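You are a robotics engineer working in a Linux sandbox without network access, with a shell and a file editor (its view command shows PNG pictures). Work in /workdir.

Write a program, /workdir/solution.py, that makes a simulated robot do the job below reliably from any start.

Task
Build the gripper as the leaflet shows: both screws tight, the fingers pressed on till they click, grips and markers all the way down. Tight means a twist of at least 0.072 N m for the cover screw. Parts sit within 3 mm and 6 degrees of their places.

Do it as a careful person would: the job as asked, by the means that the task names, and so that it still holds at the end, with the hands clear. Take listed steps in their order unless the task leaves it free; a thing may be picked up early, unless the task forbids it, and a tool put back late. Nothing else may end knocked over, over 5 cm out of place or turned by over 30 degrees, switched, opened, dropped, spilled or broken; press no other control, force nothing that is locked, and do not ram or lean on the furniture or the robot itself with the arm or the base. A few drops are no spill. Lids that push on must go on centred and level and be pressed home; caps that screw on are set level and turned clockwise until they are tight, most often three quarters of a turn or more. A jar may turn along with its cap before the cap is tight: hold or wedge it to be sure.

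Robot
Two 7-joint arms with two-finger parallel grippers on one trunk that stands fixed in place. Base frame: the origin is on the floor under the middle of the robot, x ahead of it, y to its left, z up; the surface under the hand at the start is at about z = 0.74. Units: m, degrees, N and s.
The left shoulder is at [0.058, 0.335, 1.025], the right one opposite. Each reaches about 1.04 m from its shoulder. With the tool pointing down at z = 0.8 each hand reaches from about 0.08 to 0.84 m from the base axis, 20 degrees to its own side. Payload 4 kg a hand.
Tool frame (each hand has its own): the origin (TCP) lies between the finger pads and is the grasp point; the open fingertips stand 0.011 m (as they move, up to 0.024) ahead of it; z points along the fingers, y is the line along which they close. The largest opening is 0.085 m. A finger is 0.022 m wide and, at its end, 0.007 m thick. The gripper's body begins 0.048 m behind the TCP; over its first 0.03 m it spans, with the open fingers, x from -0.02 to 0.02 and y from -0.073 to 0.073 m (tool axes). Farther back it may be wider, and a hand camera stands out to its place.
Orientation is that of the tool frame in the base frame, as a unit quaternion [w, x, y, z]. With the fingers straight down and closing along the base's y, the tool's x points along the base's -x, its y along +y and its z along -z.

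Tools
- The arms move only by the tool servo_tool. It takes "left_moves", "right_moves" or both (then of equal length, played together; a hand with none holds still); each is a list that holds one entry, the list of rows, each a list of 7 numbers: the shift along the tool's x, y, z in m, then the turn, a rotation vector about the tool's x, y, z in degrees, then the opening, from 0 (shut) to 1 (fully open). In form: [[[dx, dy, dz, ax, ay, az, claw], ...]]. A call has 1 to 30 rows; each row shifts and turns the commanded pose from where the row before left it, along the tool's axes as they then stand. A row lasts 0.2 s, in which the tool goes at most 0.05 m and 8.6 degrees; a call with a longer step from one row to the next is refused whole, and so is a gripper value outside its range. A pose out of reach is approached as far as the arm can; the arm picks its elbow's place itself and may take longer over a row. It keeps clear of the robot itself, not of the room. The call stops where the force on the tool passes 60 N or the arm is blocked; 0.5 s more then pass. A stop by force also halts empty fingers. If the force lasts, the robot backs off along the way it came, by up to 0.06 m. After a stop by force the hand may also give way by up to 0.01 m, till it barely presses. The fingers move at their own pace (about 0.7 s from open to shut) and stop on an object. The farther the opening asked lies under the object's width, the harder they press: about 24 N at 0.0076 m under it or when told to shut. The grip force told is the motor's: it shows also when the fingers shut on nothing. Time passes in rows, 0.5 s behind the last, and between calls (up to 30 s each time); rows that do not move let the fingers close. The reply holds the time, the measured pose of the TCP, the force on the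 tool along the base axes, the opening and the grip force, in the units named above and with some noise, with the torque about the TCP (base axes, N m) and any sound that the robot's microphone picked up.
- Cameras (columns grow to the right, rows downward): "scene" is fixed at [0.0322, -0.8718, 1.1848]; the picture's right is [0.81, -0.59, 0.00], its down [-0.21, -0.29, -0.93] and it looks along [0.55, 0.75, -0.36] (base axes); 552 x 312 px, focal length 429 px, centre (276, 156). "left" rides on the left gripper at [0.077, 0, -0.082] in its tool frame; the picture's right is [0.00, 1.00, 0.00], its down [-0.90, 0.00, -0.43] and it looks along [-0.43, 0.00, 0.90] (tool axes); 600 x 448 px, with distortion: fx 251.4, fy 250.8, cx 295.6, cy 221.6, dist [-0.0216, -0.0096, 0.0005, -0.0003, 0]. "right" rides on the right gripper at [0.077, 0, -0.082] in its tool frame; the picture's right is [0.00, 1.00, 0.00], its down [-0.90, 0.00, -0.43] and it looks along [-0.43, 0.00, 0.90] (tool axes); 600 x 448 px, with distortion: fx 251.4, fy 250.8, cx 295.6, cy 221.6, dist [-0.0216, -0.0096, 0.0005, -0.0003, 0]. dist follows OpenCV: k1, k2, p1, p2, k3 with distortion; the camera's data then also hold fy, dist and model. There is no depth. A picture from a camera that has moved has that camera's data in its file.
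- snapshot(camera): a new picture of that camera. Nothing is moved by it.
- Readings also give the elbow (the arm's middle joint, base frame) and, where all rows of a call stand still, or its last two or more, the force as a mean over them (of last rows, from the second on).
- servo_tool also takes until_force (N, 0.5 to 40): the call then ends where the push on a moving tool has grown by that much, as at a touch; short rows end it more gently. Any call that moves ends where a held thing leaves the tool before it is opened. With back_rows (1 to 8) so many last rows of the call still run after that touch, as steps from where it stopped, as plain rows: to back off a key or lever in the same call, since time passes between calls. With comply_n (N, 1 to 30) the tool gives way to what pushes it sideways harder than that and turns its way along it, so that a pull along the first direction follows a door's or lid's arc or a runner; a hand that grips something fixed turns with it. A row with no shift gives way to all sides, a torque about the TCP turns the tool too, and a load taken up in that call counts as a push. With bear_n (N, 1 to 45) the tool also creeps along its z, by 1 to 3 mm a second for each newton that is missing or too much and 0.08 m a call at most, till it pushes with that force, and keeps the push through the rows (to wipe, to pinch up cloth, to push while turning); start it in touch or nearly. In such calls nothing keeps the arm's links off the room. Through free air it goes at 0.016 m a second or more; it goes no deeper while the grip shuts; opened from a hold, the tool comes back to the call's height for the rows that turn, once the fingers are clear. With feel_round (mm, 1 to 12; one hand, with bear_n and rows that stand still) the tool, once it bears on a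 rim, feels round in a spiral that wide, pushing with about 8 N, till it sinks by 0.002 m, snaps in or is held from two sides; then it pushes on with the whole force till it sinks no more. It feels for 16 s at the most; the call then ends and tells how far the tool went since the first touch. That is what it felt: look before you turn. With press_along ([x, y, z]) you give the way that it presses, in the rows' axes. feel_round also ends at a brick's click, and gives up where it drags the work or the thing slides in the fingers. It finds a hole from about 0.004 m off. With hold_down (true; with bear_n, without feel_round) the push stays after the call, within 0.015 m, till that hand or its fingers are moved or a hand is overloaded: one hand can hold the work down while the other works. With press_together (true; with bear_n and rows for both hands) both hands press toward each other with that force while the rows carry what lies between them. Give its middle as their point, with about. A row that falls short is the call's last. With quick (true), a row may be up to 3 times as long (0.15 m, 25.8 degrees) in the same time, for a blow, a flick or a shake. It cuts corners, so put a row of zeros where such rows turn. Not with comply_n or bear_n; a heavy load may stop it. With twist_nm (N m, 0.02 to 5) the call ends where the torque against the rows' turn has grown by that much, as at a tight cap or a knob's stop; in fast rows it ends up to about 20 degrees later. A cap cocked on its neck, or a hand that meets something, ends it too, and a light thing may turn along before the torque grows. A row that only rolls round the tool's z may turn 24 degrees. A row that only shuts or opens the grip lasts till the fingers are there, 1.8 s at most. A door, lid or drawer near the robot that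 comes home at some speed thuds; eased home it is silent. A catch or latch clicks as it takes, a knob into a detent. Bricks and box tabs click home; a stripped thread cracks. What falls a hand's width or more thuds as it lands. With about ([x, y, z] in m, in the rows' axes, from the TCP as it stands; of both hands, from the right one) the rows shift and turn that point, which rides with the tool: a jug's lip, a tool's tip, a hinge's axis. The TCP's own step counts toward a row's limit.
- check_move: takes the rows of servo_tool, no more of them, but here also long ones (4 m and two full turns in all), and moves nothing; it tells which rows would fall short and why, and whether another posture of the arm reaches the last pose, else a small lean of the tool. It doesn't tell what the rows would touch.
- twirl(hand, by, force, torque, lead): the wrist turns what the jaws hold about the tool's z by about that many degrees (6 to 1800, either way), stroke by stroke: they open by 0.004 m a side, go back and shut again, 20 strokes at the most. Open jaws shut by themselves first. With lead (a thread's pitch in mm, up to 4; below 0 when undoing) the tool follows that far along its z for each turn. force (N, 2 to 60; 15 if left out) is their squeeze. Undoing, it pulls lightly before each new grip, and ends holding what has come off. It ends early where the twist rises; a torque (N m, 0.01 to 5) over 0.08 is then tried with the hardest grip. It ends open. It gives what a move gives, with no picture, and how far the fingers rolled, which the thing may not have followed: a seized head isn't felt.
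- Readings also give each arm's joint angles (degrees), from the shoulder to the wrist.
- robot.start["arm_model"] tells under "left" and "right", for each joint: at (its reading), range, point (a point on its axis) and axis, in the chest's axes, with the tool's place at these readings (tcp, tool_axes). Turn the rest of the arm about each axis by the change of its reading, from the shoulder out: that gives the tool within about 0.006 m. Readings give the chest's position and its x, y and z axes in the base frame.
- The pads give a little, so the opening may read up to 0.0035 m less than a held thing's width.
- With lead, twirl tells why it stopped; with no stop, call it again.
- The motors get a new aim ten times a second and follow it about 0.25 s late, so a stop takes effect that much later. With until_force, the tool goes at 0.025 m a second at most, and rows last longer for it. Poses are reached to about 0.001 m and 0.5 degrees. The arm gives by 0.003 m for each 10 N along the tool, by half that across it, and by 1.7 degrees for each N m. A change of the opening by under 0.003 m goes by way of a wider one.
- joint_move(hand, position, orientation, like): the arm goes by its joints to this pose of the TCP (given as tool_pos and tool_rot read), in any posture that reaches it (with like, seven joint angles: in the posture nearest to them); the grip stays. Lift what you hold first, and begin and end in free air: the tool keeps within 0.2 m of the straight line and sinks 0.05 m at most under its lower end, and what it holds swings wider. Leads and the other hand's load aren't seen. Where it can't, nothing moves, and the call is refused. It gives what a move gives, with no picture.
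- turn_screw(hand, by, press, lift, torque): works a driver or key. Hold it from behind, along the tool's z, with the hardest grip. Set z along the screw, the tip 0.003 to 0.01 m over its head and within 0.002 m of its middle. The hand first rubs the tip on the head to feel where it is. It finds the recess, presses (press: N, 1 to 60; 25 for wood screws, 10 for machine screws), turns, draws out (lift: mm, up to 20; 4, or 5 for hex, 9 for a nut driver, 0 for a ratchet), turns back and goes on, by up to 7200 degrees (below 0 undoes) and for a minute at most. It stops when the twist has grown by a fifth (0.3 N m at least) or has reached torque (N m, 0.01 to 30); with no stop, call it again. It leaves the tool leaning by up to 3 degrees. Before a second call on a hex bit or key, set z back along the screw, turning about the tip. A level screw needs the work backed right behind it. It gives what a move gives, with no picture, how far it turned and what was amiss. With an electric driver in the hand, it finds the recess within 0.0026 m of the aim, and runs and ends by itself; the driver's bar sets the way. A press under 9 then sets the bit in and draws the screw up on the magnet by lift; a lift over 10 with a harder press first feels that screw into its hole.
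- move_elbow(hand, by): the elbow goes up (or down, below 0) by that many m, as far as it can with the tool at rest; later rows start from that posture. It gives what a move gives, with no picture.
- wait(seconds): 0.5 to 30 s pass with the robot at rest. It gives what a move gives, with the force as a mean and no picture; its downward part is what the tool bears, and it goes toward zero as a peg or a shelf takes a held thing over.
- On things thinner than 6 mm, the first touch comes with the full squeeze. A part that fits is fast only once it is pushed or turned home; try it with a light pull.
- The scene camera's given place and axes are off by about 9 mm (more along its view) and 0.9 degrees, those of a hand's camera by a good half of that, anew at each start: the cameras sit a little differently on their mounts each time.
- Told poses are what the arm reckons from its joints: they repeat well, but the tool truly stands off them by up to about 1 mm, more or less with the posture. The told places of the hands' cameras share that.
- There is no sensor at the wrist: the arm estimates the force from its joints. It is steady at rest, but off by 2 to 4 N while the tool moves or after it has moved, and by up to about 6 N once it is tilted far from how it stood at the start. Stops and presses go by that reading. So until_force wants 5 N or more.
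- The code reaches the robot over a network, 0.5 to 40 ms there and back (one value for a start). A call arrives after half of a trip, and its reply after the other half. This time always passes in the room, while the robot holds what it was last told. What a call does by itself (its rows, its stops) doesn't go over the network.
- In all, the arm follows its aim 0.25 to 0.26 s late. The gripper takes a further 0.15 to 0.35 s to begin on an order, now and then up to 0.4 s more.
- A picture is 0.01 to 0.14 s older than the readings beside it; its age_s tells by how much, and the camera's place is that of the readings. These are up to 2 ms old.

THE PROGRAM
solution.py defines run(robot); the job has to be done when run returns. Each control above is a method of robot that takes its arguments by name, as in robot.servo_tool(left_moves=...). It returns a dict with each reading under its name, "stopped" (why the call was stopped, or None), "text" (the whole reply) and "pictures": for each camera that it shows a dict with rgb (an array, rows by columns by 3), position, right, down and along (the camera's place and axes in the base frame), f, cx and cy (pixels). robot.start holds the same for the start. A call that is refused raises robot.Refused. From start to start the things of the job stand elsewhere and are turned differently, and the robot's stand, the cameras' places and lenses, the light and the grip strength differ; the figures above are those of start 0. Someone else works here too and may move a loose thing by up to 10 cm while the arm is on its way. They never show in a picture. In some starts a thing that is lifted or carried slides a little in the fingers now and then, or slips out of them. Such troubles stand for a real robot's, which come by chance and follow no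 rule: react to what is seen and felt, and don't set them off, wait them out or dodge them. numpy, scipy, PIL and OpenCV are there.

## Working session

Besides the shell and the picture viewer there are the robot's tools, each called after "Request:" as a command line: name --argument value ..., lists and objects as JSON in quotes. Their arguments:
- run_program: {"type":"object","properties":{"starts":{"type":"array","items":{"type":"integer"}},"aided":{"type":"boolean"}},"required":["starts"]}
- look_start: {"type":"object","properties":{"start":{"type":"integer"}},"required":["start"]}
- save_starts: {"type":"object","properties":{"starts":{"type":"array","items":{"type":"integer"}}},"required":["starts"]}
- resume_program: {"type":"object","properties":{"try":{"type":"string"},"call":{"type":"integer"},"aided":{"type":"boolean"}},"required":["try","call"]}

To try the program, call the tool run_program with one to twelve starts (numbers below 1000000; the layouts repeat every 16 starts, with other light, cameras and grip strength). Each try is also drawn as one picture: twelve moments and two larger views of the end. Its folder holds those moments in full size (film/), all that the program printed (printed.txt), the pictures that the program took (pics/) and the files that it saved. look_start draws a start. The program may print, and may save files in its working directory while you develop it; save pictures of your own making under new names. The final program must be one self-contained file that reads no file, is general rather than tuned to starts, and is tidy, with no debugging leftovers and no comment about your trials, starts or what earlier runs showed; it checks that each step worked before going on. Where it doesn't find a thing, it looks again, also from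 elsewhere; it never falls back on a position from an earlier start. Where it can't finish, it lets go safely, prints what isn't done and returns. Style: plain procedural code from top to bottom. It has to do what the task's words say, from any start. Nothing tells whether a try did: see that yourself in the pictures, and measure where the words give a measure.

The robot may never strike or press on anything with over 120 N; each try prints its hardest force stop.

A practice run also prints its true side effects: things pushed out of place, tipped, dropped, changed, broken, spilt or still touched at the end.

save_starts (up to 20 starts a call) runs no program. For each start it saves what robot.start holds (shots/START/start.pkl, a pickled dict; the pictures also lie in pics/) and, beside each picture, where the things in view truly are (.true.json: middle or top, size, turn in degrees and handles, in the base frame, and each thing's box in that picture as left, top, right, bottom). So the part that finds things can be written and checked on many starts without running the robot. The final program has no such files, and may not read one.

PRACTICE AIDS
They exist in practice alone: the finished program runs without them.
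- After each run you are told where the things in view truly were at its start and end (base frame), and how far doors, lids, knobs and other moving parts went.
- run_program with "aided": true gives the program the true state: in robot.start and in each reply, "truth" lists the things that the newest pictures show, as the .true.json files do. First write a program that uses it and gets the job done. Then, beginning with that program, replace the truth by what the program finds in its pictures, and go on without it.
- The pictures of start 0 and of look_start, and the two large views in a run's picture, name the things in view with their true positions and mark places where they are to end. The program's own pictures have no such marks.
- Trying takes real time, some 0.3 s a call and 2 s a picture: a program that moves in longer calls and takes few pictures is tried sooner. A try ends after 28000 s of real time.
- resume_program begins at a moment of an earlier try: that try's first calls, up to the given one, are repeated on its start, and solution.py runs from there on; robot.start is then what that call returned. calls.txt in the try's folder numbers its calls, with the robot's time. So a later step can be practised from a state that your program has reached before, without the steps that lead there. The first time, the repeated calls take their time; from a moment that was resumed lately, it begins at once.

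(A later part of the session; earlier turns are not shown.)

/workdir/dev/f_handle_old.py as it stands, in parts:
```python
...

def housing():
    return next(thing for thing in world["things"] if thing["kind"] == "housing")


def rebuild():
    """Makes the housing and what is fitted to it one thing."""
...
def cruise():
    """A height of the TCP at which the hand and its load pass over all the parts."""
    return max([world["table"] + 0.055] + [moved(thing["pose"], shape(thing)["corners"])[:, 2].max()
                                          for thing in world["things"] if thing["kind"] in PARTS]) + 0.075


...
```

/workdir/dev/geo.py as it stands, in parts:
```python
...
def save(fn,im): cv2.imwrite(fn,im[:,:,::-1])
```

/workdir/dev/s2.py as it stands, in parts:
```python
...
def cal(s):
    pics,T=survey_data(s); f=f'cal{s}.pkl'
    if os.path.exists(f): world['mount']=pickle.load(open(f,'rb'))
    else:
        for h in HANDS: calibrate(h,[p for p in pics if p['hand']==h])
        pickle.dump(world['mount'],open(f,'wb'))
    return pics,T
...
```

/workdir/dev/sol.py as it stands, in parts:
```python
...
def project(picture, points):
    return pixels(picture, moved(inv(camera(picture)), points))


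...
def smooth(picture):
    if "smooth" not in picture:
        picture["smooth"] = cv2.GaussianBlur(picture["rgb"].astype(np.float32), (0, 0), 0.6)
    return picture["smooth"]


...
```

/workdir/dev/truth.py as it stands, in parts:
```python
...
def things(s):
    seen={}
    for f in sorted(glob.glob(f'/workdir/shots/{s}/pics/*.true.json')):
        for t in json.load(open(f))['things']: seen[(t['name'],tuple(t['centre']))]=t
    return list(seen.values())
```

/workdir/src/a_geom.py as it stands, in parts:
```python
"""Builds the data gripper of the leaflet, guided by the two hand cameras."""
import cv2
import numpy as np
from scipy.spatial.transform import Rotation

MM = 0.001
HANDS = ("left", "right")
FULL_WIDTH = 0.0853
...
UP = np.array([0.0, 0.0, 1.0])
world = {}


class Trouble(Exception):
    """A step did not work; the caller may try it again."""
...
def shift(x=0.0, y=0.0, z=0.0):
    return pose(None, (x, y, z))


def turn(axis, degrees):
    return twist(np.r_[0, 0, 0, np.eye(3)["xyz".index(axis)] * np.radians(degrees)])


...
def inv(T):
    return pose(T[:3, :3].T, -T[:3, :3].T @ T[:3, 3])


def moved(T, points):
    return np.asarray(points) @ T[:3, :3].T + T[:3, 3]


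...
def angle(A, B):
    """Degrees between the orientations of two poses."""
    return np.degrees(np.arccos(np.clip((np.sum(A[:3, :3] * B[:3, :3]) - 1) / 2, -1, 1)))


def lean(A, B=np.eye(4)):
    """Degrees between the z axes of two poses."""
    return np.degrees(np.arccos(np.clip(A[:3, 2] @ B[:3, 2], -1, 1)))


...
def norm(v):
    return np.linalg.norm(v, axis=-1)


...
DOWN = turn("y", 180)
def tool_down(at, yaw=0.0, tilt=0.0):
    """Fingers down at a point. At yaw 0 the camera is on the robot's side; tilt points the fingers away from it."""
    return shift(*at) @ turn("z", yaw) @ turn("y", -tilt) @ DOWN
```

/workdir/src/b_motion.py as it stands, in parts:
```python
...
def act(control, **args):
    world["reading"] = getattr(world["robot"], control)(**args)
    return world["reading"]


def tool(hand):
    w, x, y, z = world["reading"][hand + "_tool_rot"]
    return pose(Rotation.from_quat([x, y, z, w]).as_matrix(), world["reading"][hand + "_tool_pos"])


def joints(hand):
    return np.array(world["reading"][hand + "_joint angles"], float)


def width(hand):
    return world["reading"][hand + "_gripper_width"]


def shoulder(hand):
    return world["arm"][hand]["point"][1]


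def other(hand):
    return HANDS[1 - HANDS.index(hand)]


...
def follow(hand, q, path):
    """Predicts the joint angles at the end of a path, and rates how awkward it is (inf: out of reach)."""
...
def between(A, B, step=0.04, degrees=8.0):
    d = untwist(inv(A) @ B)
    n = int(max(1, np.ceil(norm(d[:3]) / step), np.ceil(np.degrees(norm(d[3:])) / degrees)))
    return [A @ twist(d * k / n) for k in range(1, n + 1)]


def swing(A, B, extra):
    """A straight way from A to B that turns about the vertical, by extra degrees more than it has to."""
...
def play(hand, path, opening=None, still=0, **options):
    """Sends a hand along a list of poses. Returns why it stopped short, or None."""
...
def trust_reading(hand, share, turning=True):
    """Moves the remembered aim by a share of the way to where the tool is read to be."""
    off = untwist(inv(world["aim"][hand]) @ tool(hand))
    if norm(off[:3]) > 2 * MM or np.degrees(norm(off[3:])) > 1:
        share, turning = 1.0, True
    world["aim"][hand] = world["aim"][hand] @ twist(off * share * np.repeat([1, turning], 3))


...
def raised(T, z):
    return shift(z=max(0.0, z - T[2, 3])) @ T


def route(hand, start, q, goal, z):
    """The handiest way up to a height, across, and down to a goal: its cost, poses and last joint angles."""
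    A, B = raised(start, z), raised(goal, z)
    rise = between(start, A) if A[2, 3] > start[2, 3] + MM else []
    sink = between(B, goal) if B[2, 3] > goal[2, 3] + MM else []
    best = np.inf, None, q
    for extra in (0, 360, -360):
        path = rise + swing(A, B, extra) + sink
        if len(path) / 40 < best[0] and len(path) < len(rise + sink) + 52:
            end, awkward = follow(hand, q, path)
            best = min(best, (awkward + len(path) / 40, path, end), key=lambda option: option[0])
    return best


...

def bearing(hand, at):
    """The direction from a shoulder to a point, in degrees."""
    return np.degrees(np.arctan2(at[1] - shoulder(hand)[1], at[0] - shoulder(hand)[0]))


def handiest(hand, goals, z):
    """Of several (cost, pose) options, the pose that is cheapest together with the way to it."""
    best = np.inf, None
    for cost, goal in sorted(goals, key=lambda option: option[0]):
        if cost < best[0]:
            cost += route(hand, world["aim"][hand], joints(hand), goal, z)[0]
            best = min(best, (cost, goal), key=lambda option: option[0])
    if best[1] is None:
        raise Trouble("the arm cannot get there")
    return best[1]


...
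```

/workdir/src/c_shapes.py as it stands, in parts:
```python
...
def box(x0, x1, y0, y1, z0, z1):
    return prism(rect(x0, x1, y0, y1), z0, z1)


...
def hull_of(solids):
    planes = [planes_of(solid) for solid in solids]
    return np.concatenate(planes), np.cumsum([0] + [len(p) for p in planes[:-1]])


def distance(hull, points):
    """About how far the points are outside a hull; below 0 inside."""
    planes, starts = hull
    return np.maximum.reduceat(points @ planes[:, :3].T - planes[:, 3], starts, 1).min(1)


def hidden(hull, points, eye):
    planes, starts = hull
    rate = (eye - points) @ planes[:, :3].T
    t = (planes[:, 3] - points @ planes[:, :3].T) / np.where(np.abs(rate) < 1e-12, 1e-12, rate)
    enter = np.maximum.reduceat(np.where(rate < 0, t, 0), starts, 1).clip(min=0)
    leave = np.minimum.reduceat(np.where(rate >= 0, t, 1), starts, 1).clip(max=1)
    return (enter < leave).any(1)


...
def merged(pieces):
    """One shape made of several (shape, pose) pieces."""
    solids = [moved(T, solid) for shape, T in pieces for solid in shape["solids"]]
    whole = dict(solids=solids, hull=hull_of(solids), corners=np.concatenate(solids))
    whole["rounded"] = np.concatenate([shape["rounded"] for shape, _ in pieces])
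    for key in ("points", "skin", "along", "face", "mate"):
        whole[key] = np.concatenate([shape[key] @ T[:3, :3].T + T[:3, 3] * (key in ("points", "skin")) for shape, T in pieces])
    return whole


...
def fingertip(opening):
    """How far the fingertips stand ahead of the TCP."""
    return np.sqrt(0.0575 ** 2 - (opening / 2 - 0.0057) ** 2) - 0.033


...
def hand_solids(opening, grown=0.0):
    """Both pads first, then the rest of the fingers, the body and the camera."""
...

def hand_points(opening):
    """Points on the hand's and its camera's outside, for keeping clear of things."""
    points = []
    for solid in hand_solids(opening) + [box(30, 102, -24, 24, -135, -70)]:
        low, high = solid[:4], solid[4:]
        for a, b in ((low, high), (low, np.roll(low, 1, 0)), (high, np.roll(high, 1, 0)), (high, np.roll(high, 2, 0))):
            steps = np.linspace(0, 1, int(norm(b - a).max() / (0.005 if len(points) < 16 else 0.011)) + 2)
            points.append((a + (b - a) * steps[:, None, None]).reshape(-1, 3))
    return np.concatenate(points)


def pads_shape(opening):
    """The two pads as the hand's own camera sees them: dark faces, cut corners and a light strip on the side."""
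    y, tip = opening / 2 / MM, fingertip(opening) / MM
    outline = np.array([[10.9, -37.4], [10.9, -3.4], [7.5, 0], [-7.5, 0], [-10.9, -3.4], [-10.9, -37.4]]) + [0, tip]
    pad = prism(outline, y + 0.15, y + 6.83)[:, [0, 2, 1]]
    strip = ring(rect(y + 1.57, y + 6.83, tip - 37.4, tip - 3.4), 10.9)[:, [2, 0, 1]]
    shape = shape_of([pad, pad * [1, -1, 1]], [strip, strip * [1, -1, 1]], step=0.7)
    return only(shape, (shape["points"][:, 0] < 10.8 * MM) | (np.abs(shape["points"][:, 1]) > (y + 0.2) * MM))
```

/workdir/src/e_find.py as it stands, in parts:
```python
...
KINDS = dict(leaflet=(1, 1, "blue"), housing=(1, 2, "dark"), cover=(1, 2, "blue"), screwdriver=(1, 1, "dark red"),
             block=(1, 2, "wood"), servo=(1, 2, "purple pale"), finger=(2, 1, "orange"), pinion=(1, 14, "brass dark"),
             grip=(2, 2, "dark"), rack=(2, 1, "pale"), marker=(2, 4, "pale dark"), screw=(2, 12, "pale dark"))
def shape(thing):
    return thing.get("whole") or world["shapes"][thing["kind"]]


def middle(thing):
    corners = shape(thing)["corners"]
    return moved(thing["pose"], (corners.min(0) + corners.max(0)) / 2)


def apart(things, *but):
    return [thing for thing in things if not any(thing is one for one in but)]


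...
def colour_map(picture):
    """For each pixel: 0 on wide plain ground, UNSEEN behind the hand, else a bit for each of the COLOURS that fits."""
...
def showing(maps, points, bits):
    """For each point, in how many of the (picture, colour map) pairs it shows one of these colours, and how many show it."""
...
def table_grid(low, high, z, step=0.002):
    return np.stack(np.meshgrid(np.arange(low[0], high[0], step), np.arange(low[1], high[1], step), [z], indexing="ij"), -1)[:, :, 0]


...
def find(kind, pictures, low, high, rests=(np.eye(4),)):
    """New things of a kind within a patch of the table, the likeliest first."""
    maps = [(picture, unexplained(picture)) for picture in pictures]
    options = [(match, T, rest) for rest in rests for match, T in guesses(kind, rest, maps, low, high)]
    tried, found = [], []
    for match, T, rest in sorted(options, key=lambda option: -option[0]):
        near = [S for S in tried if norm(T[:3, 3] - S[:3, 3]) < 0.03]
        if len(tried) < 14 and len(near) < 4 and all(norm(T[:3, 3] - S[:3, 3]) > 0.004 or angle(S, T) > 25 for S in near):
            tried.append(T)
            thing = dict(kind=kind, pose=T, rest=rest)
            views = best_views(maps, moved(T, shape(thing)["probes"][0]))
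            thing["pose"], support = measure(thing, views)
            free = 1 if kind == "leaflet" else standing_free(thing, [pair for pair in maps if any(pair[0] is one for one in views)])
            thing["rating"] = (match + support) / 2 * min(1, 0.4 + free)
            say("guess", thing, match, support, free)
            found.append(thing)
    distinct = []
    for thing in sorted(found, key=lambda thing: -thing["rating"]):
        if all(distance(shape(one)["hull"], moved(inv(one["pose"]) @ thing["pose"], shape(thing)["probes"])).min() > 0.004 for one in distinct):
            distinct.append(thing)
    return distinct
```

```bash
cd /workdir/runs && grep -v "joints allow" 011_start4/printed.txt | cut -c1-140 | sed -n 22,90p; grep -v "joints allow" 019_start4/printed.txt | grep -E "entry|down|press|width|heard|=====" | sed 's/stopped in row.*tool got/STOP/' | cut -c1-140; grep -h "grasp_force" 01[5-9]_start4/calls.txt | head -2; head -c 600 019_start4/calls.txt
```

```text
64 width 0.0236 0.023
67 hold pinion sup 0.84 d -0.37 -0.10 0.07 0.31 0.75 0.05 | at -0.66 -0.10 26.19 -20.22 -178.11 -0.23
67 work housing sup 0.89 d 0.08 -0.16 -0.10 -0.05 -0.02 -0.01 | at 449.62 -1.22 739.39 -0.19 -0.05 18.16
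67 part servo sup 0.91 d 0.13 -0.02 -0.06 -0.02 0.14 0.52 | at 0.13 0.05 8.03 -0.47 0.14 -179.36
70 hold pinion sup 0.83 d -0.13 0.06 -0.07 -0.21 -0.73 -0.52 | at -0.78 -0.04 26.12 21.12 178.75 0.04
70 work housing sup 0.90 d -0.10 0.08 0.02 0.05 -0.01 -0.02 | at 449.50 -1.18 739.41 -0.14 -0.05 18.14
70 part servo sup 0.88 d -0.01 -0.01 -0.02 -0.12 0.15 -0.30 | at 0.12 0.04 8.01 -0.71 -0.04 -179.66
76 entry 0.26 0.40 11.16 -0.09 -0.05 0.14 [-0.3  0.1 -0.8]
77 down None -0.30 -0.68 0.95 -0.10 -0.31 0.14 [-0.6  0.8  6.5]
82 work housing sup 0.79 d -0.09 0.04 0.00 0.12 0.04 -0.09 | at 449.40 -1.17 739.42 -0.03 0.01 18.05
82 part pinion sup 0.84 d -0.06 -0.46 0.34 0.20 -0.60 0.21 | at 0.32 -0.39 42.35 0.13 -0.19 26.15
82 == checkpoint pinion t 124.4
===== rack right (0.0091, 0.0311)
85 relocate rack sup 0.57 d -0.56 -0.09 -0.49 -0.84 -0.33 -0.03 | at 584.25 -23.34 739.51 -0.41 -0.91 87.97
88 between rack sup 0.53 d 0.06 -0.36 0.11 -1.73 0.14 0.07 | at 584.60 -23.29 739.62 -1.89 -2.13 88.02
95 width 0.0089 0.0091
98 hold rack sup 0.62 d 0.34 0.16 -0.28 -0.45 1.74 -0.05 | at 0.91 0.16 44.42 -126.69 -126.63 2.65
98 work housing sup 0.64 d 0.02 0.19 -0.73 -0.05 0.04 -0.17 | at 449.36 -0.98 738.69 -0.08 0.04 17.88
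101 hold rack sup 0.64 d -0.22 0.12 0.19 -0.18 0.09 -0.13 | at 0.69 0.28 44.60 -126.87 -126.52 2.96
101 work housing sup 0.62 d 0.23 -0.33 0.19 -0.16 -0.06 -0.04 | at 449.68 -1.23 738.88 -0.23 -0.04 17.84
107 entry 0.51 -0.53 11.83 0.08 -0.27 0.23 [-0.9  0.5  1. ]
108    > stopped in row 13 (right hand): the force on the tool changed by as much as was asked; the commanded pose now lies on the row's lin
108 down stopped in row 13 (right hand): the force on the tool changed by as much as was asked; the commanded pose now lies on the row's lin
113 work housing sup 0.52 d -0.09 0.13 0.26 -0.15 -0.37 -0.08 | at 449.55 -1.13 739.14 -0.32 -0.43 17.76
113 part rack sup 0.51 d -0.60 0.56 0.18 0.73 -0.51 -0.09 | at -36.60 0.56 42.28 0.73 -0.51 -0.09
113 == checkpoint rack0 t 161.5
===== rack left (0.0091, 0.0311)
116 relocate rack sup 0.80 d 0.59 -0.97 -0.01 -0.37 0.38 0.03 | at 662.40 53.83 739.99 -0.16 0.52 -52.97
119 between rack sup 0.81 d -0.02 0.37 0.15 -0.05 -0.01 -0.11 | at 662.69 54.06 740.14 -0.21 0.53 -53.08
126 width 0.0089 0.0091
129 hold rack sup 0.74 d 0.08 -0.01 0.06 -0.01 -0.70 -0.11 | at 0.97 -0.01 45.81 127.56 126.32 0.67
129 work housing sup 0.78 d -0.77 -0.30 -0.14 -0.12 -0.08 0.48 | at 448.90 -1.65 739.00 -0.44 -0.53 18.25
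132 hold rack sup 0.72 d 0.61 -0.05 -0.24 -0.07 0.56 0.25 | at 1.58 -0.06 45.57 127.53 126.84 -0.03
132 work housing sup 0.78 d -0.13 0.14 -0.13 -0.06 -0.13 -0.01 | at 448.74 -1.56 738.87 -0.47 -0.67 18.24
135 entry -0.27 0.07 12.12 0.05 0.09 -0.27 [ 0.7  0.4 -2.1]
136 down None -0.67 0.33 1.21 0.05 0.09 -0.27 [-0.8 -0.4  6.2]
141 work housing sup 0.69 d 0.41 0.07 0.51 0.27 0.00 -0.20 | at 449.10 -1.36 739.38 -0.20 -0.63 18.04
141 part rack sup 0.78 d -0.04 -0.25 0.49 0.55 0.03 -0.04 | at 35.96 -0.25 42.59 0.05 -0.86 179.96
141 == checkpoint rack180 t 198.2
===== cover left (0.058, 0.08)
143 relocate cover sup 0.97 d 0.29 0.60 -0.19 -0.16 0.25 0.42 | at 671.56 149.50 739.81 -0.38 -0.18 165.42
146 between cover sup 0.96 d -0.13 0.04 0.11 0.03 0.04 -0.01 | at 671.68 149.43 739.92 -0.43 -0.13 165.41
153 width 0.058 0.058
156 hold cover sup 0.92 d 0.18 -0.01 0.16 0.14 -0.35 0.08 | at 0.75 -0.01 21.74 0.07 179.85 0.04
156 work housing sup 0.74 d 0.30 -0.59 -0.09 0.04 0.01 0.03 | at 449.56 -1.83 739.30 -0.16 -0.61 18.07
159 hold cover sup 0.92 d -0.01 0.00 0.01 -0.26 0.07 -0.01 | at 0.74 -0.00 21.76 0.08 179.92 -0.38
159 work housing sup 0.71 d 0.11 -0.19 -0.13 -0.07 -0.05 0.08 | at 449.73 -1.98 739.17 -0.22 -0.68 18.15
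165 entry 0.75 -0.17 24.80 0.27 0.04 -0.16 [-0.8 -0.3 -2.5]
166    > stopped in row 24 (left hand): the force on the tool changed by as much as was asked; the commanded pose now lies on the row's line
166 down stopped in row 24 (left hand): the force on the tool changed by as much as was asked; the commanded pose now lies on the row's line
171 work housing sup 0.73 d -0.90 -1.12 -0.05 0.09 0.27 -0.08 | at 449.23 -3.33 739.12 -0.18 -0.40 18.08
171 part cover sup 0.94 d 0.05 0.05 0.32 0.02 0.07 -0.01 | at 0.05 0.05 52.82 0.11 -0.03 179.99
171 == checkpoint cover t 233.8
Traceback (most recent call last):
  File "solution.py", line 908, in run
    hd=step('screw',cover,shift(60*MM,0,-7.7*MM),15.5); checkpoint('screw_in')
  File "solution.py", line 897, in step
    plan=plan_pick(thing,seat); print('=====',kind,plan[0],plan[2:]); pick(thing,*plan); put(plan[0],parent,rel,depth*MM,press); return plan
                                                   ~~~~^^^
TypeError: 'NoneType' object is not subscriptable
===== finger right (0.017, 0.039)
181 width 0.0173 0.017
188 entry 0.06 -0.08 16.01 -0.13 0.11 -0.07 [-1.4  1.4  1.1]
189    > heard: snap
189 down None 0.24 -0.02 0.19 -0.40 -0.08 -0.19 [ 0.5 -2.7  4.1]
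190 press None 0.33 0.78 -0.54 -0.70 -0.49 -0.30 [-4.4 -6.1 20.9] 0.0173
===== finger left (0.017, 0.039)
208 width 0.0168 0.017
220 entry 0.24 -0.44 16.37 -0.06 -0.12 0.18 [ 0.4  0.8 -2.3]
221 down None -0.66 -0.41 0.47 0.07 -0.02 0.18 [-0.5 -0.4  5. ]
222    > heard: snap
222 press None -0.76 0.06 -0.33 0.05 -0.13 0.06 [-3.4  3.3 19.3] 0.0168
===== grip left (0.02, 0.041999999999999996)
239 width 0.0199 0.02
251 entry -0.14 0.31 20.10 -0.00 -0.03 -0.05 [ 0.   0.1 -0.9]
252 down None -0.76 -0.14 0.00 -0.12 -0.01 -0.05 [-1.1  1.7  5.5]
253 press STOP11 -0.62 -0.12 0.00 -0.27 -0.21 -0.18 [-0.4  0.6  1. ] 0.0199
===== grip left (0.02, 0.041999999999999996)
270 width 0.0199 0.02
279 entry -0.06 0.03 20.20 -0.03 0.12 0.43 [-0.2 -1.3 -1.6]
280 down STOP9 -0.30 0.37 15.40 -0.16 0.02 0.43 [-1.   1.3  0.8]
281 press STOP26 -0.51 0.67 -0.30 -0.16 0.02 -0.04 [0.  2.1 2.2] 0.0199
===== marker left (0.018000000000000002, 0.04)
298 width 0.018 0.018
310 entry -0.29 0.09 9.47 -0.22 -0.12 0.26 [-0.1  0.1 -1.5]
311 down STOP8 0.12 -0.47 6.36 -0.22 -0.12 0.26 [0.6 0.7 1.8]
312 press STOP10 0.27 -0.54 6.25 -0.16 -0.48 0.37 [0.9 0.4 1.8] 0.018
    plan=plan_pick(thing,seat); print('=====',kind,plan[0],plan[2:]); pick(thing,*plan); put(plan[0],parent,rel,depth*MM,press); return plan
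1 3.6 s servo_tool
2 5.6 s servo_tool
3 5.6 s snapshot
4 12.3 s servo_tool
5 15.5 s servo_tool
6 15.5 s snapshot
7 22.2 s servo_tool
8 25.5 s servo_tool
9 25.5 s snapshot
10 27.5 s servo_tool
11 27.5 s snapshot
12 31.3 s servo_tool
13 32.2 s move_elbow
14 35.1 s servo_tool
15 35.2 s snapshot
16 41.9 s servo_tool
17 45.2 s servo_tool
18 45.2 s snapshot
19 51.9 s servo_tool
20 55.3 s servo_tool
21 55.3 s snapshot
22 57.3 s servo_tool
23 57.3 s snapshot
24 60.3 s servo_tool
25 60.4 s snapshot
26 61.6 s servo_tool
27 63.3 s servo_tool
28 63.3 s snapshot
29 64.3 s servo_tool
30 65.2 s servo_tool
31
```

```bash
cd /workdir && cat > src/f_plan.py <<'E'
# ---------------------------------------------------------------- planning grasps and places

# Where the pads may pinch a part, in mm: the point, the hand's turn about the part's z, and the width there.
# The first list is for fitting the part; the second serves only to move it, turn it over or hold it still.
PINCHES = dict(
    housing=([(x, 0, 26, 0, 58) for x in (32, -32)], [(x, 0, 46, 0, 58) for x in (52, -52)]),
    servo=([(0, 0, 23, 0, 22)], [(0, 0, 18, 90, 40)]),
    pinion=([(0, 0, 5, 90, 23.3)], []),
    rack=([(0, 0, 26.5, yaw, 9.1) for yaw in (90, 270)],
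          [(0, 0, 26.5, yaw, 9.1) for yaw in (0, 180)] + [(25, -14.05, 5, yaw, 9.7) for yaw in (0, 180)]),
    cover=([(0, 0, 4.9, 0, 58)], [(x, 0, 4.9, 0, 58) for x in (25, -25)]),
    screw=([(0, 0, 20, 0, 8.9)], []),
    finger=([(1, 0, 20, yaw, 17) for yaw in (0, 180)], [(2.23, 0, 44, yaw, 8.1) for yaw in (90, 270)]),
    grip=([(0, 0, 12, 0, 20), (0, 0, 12, 90, 16)], []),
    marker=([(x, 0, 12, yaw, 18) for x in (0, -3, 3) for yaw in (0, 180)], [(0, 0, 10, yaw, 18) for yaw in (90, 270)]))


def alike(kind):
    """The turns after which a part is the same again; the bar on a marker leaves none."""
    turns = 1 if kind == "marker" else KINDS[kind][1]
    return [turn("z", 360 * k / turns) for k in range(turns)]


def cheapest(options):
    return min(options, key=lambda option: option[0], default=(np.inf, None))


def clearance(T, opening, *but):
    """The least distance between a hand at a pose and the known things."""
    return min([0.03] + [gap(hand_shape(opening), inv(thing["pose"]) @ T, shape(thing)) - 3 * MM * (thing["kind"] == "leaflet")
                         for thing in apart(world["things"], *but) if norm(middle(thing) - T[:3, 3]) < 0.45])


def crowding(room, wanted=0.008):
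    return np.inf if room < 0.4 * MM else 3 * max(0.0, 1 - room / wanted) ** 2


def cruise():
    """A height of the TCP at which the hand and its load pass over all the parts."""
    tops = [moved(thing["pose"], shape(thing)["corners"])[:, 2].max() for thing in world["things"] if thing["kind"] in PINCHES]
    return max([world["table"] + 0.055] + tops) + 0.07


def in_reach(hand, T):
    return norm((T @ shift(z=-0.31))[:3, 3] - shoulder(hand)) < 0.74


def effort(hand, T):
    return route(hand, T, cruise())[0] if in_reach(hand, T) else np.inf


def holds(thing, pinches, tilts, rests):
    """The (cost, tool pose in the part's axes, width) of each grasp that stays off the table in all these rests."""
    found = []
    for x, y, z, yaw, wide in pinches:
        hand = hand_shape((wide + 2) * MM)
        for tilt in tilts:
            for depth, aside in sorted(itertools.product((6, 4.5, 3, 2), (0, 4, -4, 8, -8)), key=lambda o: abs(o[1]) / 3 - o[0]):
                G = tool_down(np.array([x, y, z]) * MM, yaw, tilt) @ shift(aside * MM, 0, depth * MM - fingertip(wide * MM))
                fits = [S @ G for S in alike(thing["kind"]) if all(
                    lean(rest @ S @ G, DOWN) < 62 and moved(rest @ S @ G, hand["corners"])[:, 2].min() > 1.7 * MM for rest in rests)]
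                if fits and gap(hand, G, shape(thing)) > 0.4 * MM:
                    found += [(abs(tilt) / 25 + abs(aside) / 10 + (6 - depth) / 5, H, wide * MM) for H in fits]
                    break
    return found


def plan_grasp(thing, grasps, onward):
    """The cost and the (hand, grasp, width, opening) of the best way to take a thing; onward rates what comes after."""
    options = []
    for cost, G, wide in grasps:
        T = thing["pose"] @ G
        hands = [hand for hand in HANDS if in_reach(hand, T)]
        if hands:
            more, opening = cheapest((crowding(min(clearance(T, wide + extra, thing), clearance(T @ shift(z=-0.04), wide + extra, thing),
                                                   2 * gap(hand_shape(wide + extra), G, shape(thing)) + 2 * MM)) + (0.022 - extra) * 60,
                                      min(wide + extra, FULL_WIDTH)) for extra in (0.022, 0.012, 0.006))
            options += [(cost + more, cost + more + angle(world["aim"][hand], T) / 340, hand, G, wide, opening) for hand in hands]
    best, rated = (np.inf, None), 0
    for cost, least, hand, G, wide, opening in sorted(options, key=lambda option: option[1]):
        if least >= best[0] or rated >= 10:
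            break
        cost += effort(hand, thing["pose"] @ G @ shift(z=-0.065)) + 0.2 * effort(hand, thing["pose"] @ G)
        cost += onward(hand, G, wide) if cost < best[0] else 0
        best, rated = cheapest([best, (cost, (hand, G, wide, opening))]), rated + (best[0] < np.inf)
    return best


def plan_seat(hand, kind, G, wide, seat, depth):
    """The cost of the best way round to fit a part that is held so, that turn, and how far over its seat the hand must stop."""
    work, options = housing(), []
    for S in alike(kind):
        eye = (seat @ S @ shift(z=depth + 0.008) @ G @ world["mount"][hand])[:3, 3]
        blind = hidden(shape(work)["hull"], moved(seat, [[0, 0, depth + MM]]), eye)[0]
        room, short = cheapest((crowding(clearance(work["pose"] @ seat @ S @ shift(z=short) @ G, wide + 0.008), 0.004) + short * 400, short)
                               for short in ((0, 3 * MM, 6.5 * MM) if kind == "screw" else (0,)))
        T = work["pose"] @ seat @ S @ shift(z=depth) @ G
        options.append((room + 4 * blind + angle(world["aim"][hand], T) / 340, T, S, short))
    best, rated = (np.inf, None, None), 0
    for cost, T, S, short in sorted(options, key=lambda option: option[0]):
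        if cost < best[0] and rated < 4:
            best, rated = cheapest([best, (cost + effort(hand, T), S, short)]), rated + (best[0] < np.inf)
    return best


def map_ground(pictures):
    """Notes how far each spot of the table is from a mat's edge or from something unknown."""
    grid = table_grid(*BENCH, world["table"], CELL)
    cells, tint, count = grid.reshape(-1, 3), np.zeros((grid[..., 0].size, 3)), np.zeros(grid[..., 0].size)
    for picture in pictures:
        plain = np.flatnonzero(np.subtract(*showing([(picture, colour_map(picture))], cells, -1)) < 0)
        colour = np.log(smooth(picture)[tuple(np.round(project(picture, cells[plain])).astype(int).T[::-1])] + 1)
        tint[plain] += colour - colour.mean(1, keepdims=True)
        count[plain] += 1
    unknown = (count == 0).reshape(grid.shape[:2])
    nearest = ndimage.distance_transform_edt(unknown, return_distances=False, return_indices=True)
    tint = ndimage.median_filter((tint / np.maximum(count, 1)[:, None]).reshape(grid.shape)[tuple(nearest)], (5, 5, 1))
    edge = norm(ndimage.maximum_filter(tint, (3, 3, 1)) - ndimage.minimum_filter(tint, (3, 3, 1))) > 0.09
    strange = ndimage.binary_opening(unknown, np.ones((3, 3))) & (room_map() > 0.03)
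    world["flat"] = ndimage.distance_transform_edt(~(edge | strange), CELL)


def cell_of(points):
    return np.round((points[..., :2] - BENCH[0]) / CELL).astype(int)


def room_map(*but):
    """How far each spot of the table is from the known things."""
    free = np.ones(table_grid(*BENCH, 0, CELL).shape[:2], np.uint8)
    for thing in apart(world["things"], *but):
        cv2.fillConvexPoly(free, cv2.convexHull(cell_of(moved(thing["pose"], shape(thing)["corners"]))[:, ::-1].astype(np.int32)), 0)
    return ndimage.distance_transform_edt(free, CELL)


def site_costs(spots, footprint, *but):
    """How ill each spot suits a thing with this footprint: it should be flat, roomy and handy for both arms."""
    rows, columns = np.moveaxis(cell_of(spots[:, None] + footprint), -1, 0)
    flat, room = (field[rows.clip(0, field.shape[0] - 1), columns.clip(0, field.shape[1] - 1)].min(1)
                  for field in (world["flat"], room_map(*but)))
    stretch = np.max([norm((spots - shoulder(hand))[:, :2]) for hand in HANDS], 0)
    return (8 * (1 - flat / 0.016).clip(min=0) + 10 * (1 - room / 0.07).clip(min=0) ** 2 + 20 * (room < 0.015)
            + 150 * (stretch - 0.48).clip(min=0) ** 2 + 300 * (0.39 - spots[:, 0]).clip(min=0) ** 2)


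def best_site(footprint, *but):
    spots = table_grid((0.33, -0.35), (0.66, 0.35), world["table"], 0.01).reshape(-1, 3)
    costs = site_costs(spots, footprint, *but)
    return costs.min(), spots[costs.argmin()]
E
python - <<'E'
import re
p='/workdir/src/a_geom.py'; s=open(p).read()
s=s.replace('import cv2\nimport numpy as np\n','import functools\nimport itertools\n\nimport cv2\nimport numpy as np\nfrom scipy import ndimage\n')
s=s.replace('world = {}\n','BENCH = np.array([[0.24, -0.62], [1.0, 0.52]])\nCELL = 0.004\nworld = {}\n')
open(p,'w').write(s)
p='/workdir/src/c_shapes.py'; s=open(p).read()
s=s.replace('''def hidden(hull''','''def gap(A, T, B, far=0.03):
    """About the least distance, up to far, between shape B and shape A at pose T in B's axes."""
    least = far
    for points, other_shape in ((moved(T, A["corners"]), B), (moved(inv(T), B["corners"]), A)):
        corners = other_shape["corners"]
        points = points[((points > corners.min(0) - far) & (points < corners.max(0) + far)).all(1)]
        if len(points):
            least = min(least, distance(other_shape["hull"], points).min())
    return least


def hidden(hull''')
a=s.index('def hand_points'); b=s.index('def pads_shape')
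s=s[:a]+'''def hand_shape(opening):
    """The hand with its camera and wrist, for keeping clear of things."""
    return outside_of_hand(round(min(opening, FULL_WIDTH) / MM * 2) / 2 * MM)


@functools.lru_cache(None)
def outside_of_hand(opening):
    solids, points = hand_solids(opening) + [box(30, 102, -24, 24, -135, -70), box(-48, 48, -48, 48, -340, -220)], []
    for solid in solids:
        low, high = solid[:4], solid[4:]
        for a, b in ((low, high), (low, np.roll(low, 1, 0)), (high, np.roll(high, 1, 0)), (high, np.roll(high, 2, 0))):
            steps = np.linspace(0, 1, int(norm(b - a).max() / (0.005 if len(points) < 8 else 0.016)) + 2)
            points.append((a + (b - a) * steps[:, None, None]).reshape(-1, 3))
    return dict(solids=solids, hull=hull_of(solids), corners=np.unique(np.round(np.concatenate(points), 6), axis=0))


'''+s[b:]
s=s.replace('''    whole = dict(solids=solids, hull=hull_of(solids), corners=np.concatenate(solids))''','''    whole = dict(solids=solids, hull=hull_of(solids), corners=np.concatenate(solids), probes=pieces[0][0]["probes"])''')
open(p,'w').write(s)
p='/workdir/src/b_motion.py'; s=open(p).read()
a=s.index('def route'); b=s.index('def bearing')
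s=s[:a]+'''def brushing(hand, path):
    """Rates how near a hand and its load come to the leaflet or the other hand on a way (inf: they touch)."""
    points, load = hand_shape(width(hand) + 0.01)["corners"][::5], world["held"][hand]
    if load:
        points = np.r_[points, moved(load["in_hand"], shape(load)["corners"][::3])]
    swept = np.concatenate([moved(T, points) for T in path[::-2]])
    tall = [(shape(thing), thing["pose"], 0.0) for thing in world["things"] if thing["kind"] == "leaflet"]
    room = 0.03
    for model, T, margin in tall + [(hand_shape(width(other(hand))), tool(other(hand)), 0.01)]:
        near = moved(inv(T), swept)
        near = near[((near > model["corners"].min(0) - 0.04) & (near < model["corners"].max(0) + 0.04)).all(1)]
        room = min([room, *distance(model["hull"], near) - margin]) if len(near) else room
    return crowding(room, 0.02)


def route(hand, goal, z):
    """The cost and the poses of the handiest way up to a height, across, and down to a goal."""
    start = world["aim"][hand]
    A, B = raised(start, z), raised(goal, z)
    rise = between(start, A) if A[2, 3] > start[2, 3] + MM else []
    sink = between(B, goal) if B[2, 3] > goal[2, 3] + MM else []
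    best = np.inf, None
    for extra in (0, 360, -360):
        path = rise + swing(A, B, extra) + sink
        if len(path) / 40 < best[0] and len(path) < len(rise + sink) + 52:
            cost = len(path) / 40 + follow(hand, joints(hand), path)[1]
            best = cheapest([best, (cost + brushing(hand, path[len(rise):]) if cost < best[0] else cost, path)])
    return best


def travel(hand, goal, z, opening=None):
    if abs(joints(hand)[2]) > 50 and abs(joints(hand)[6]) < 130:
        act("move_elbow", hand=hand, by=0.08)
        world["aim"][hand] = tool(hand)
    path = route(hand, goal, z)[1]
    if path is None:
        raise Trouble("the arm cannot get there")
    why = play(hand, path, opening, still=1)
    if why:
        raise Trouble("the arm was stopped on its way: " + why)
    trust_reading(hand, 0.5)


'''+s[b:]
s=s.replace('''            cost += route(hand, world["aim"][hand], joints(hand), goal, z)[0]
            best = min(best, (cost, goal), key=lambda option: option[0])''','''            best = cheapest([best, (cost + route(hand, goal, z)[0], goal)])''')
open(p,'w').write(s)
p='/workdir/src/e_find.py'; s=open(p).read()
s=s.replace('''def middle(thing):''','''def housing():
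    return next(thing for thing in world["things"] if thing["kind"] == "housing")


def middle(thing):''')
s=s.replace('''            say("guess", thing, match, support, free)\n''','')
open(p,'w').write(s)
E
python build.py && cd dev && cat > pl1.py <<'E'
from s2 import cal
from dbg import *
ims=[]
for s in map(int,sys.argv[1:]):
    pics,T=cal(s); world['things']=pickle.load(open(f'found{s}.pkl','rb')); t0=time.time()
    map_ground(pics); h=housing()
    foot=moved(turn('z',90),table_grid((-.071,-.029),(.072,.03),0,.0142).reshape(-1,3))
    c,spot=best_site(foot,h); 
    im=np.dstack([np.clip(world['flat']/.03,0,1),np.clip(room_map()/.03,0,1),np.clip(room_map()/.03,0,1)]); im=(im*255).astype(np.uint8)
    im[tuple(cell_of(spot+foot).T)]=(0,0,255); ims.append(cv2.resize(np.ascontiguousarray(im[::-1,::-1]),None,fx=1.4,fy=1.4,interpolation=cv2.INTER_NEAREST))
    print(s,'%.2f'%c,spot,'%.1fs'%(time.time()-t0))
    pickle.dump((world['flat'],spot),open(f'site{s}.pkl','wb'))
save('../v/a.png',grid(ims,4))
E
OMP_NUM_THREADS=1 python pl1.py $(seq 0 15)
```

```text
1056 lines
0 1.32 [ 0.33 -0.03  0.74] 2.1s
1 0.03 [ 0.38 -0.02  0.74] 2.0s
2 1.60 [0.36 0.15 0.74] 1.8s
3 1.29 [ 0.33 -0.07  0.74] 2.1s
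4 0.11 [0.38 0.05 0.74] 1.9s
5 0.01 [0.39 0.02 0.74] 1.9s
6 2.01 [0.51 0.   0.74] 2.0s
7 1.10 [0.34 0.11 0.74] 2.0s
8 0.41 [ 0.38 -0.09  0.74] 1.8s
9 0.08 [0.38 0.04 0.74] 1.5s
10 0.03 [ 0.39 -0.03  0.74] 1.5s
11 0.00 [0.39 0.01 0.74] 1.5s
12 0.00 [ 0.39 -0.01  0.74] 1.9s
13 0.19 [0.37 0.03 0.74] 1.8s
14 0.00 [0.39 0.   0.74] 1.9s
15 1.36 [0.36 0.14 0.74] 1.9s
```

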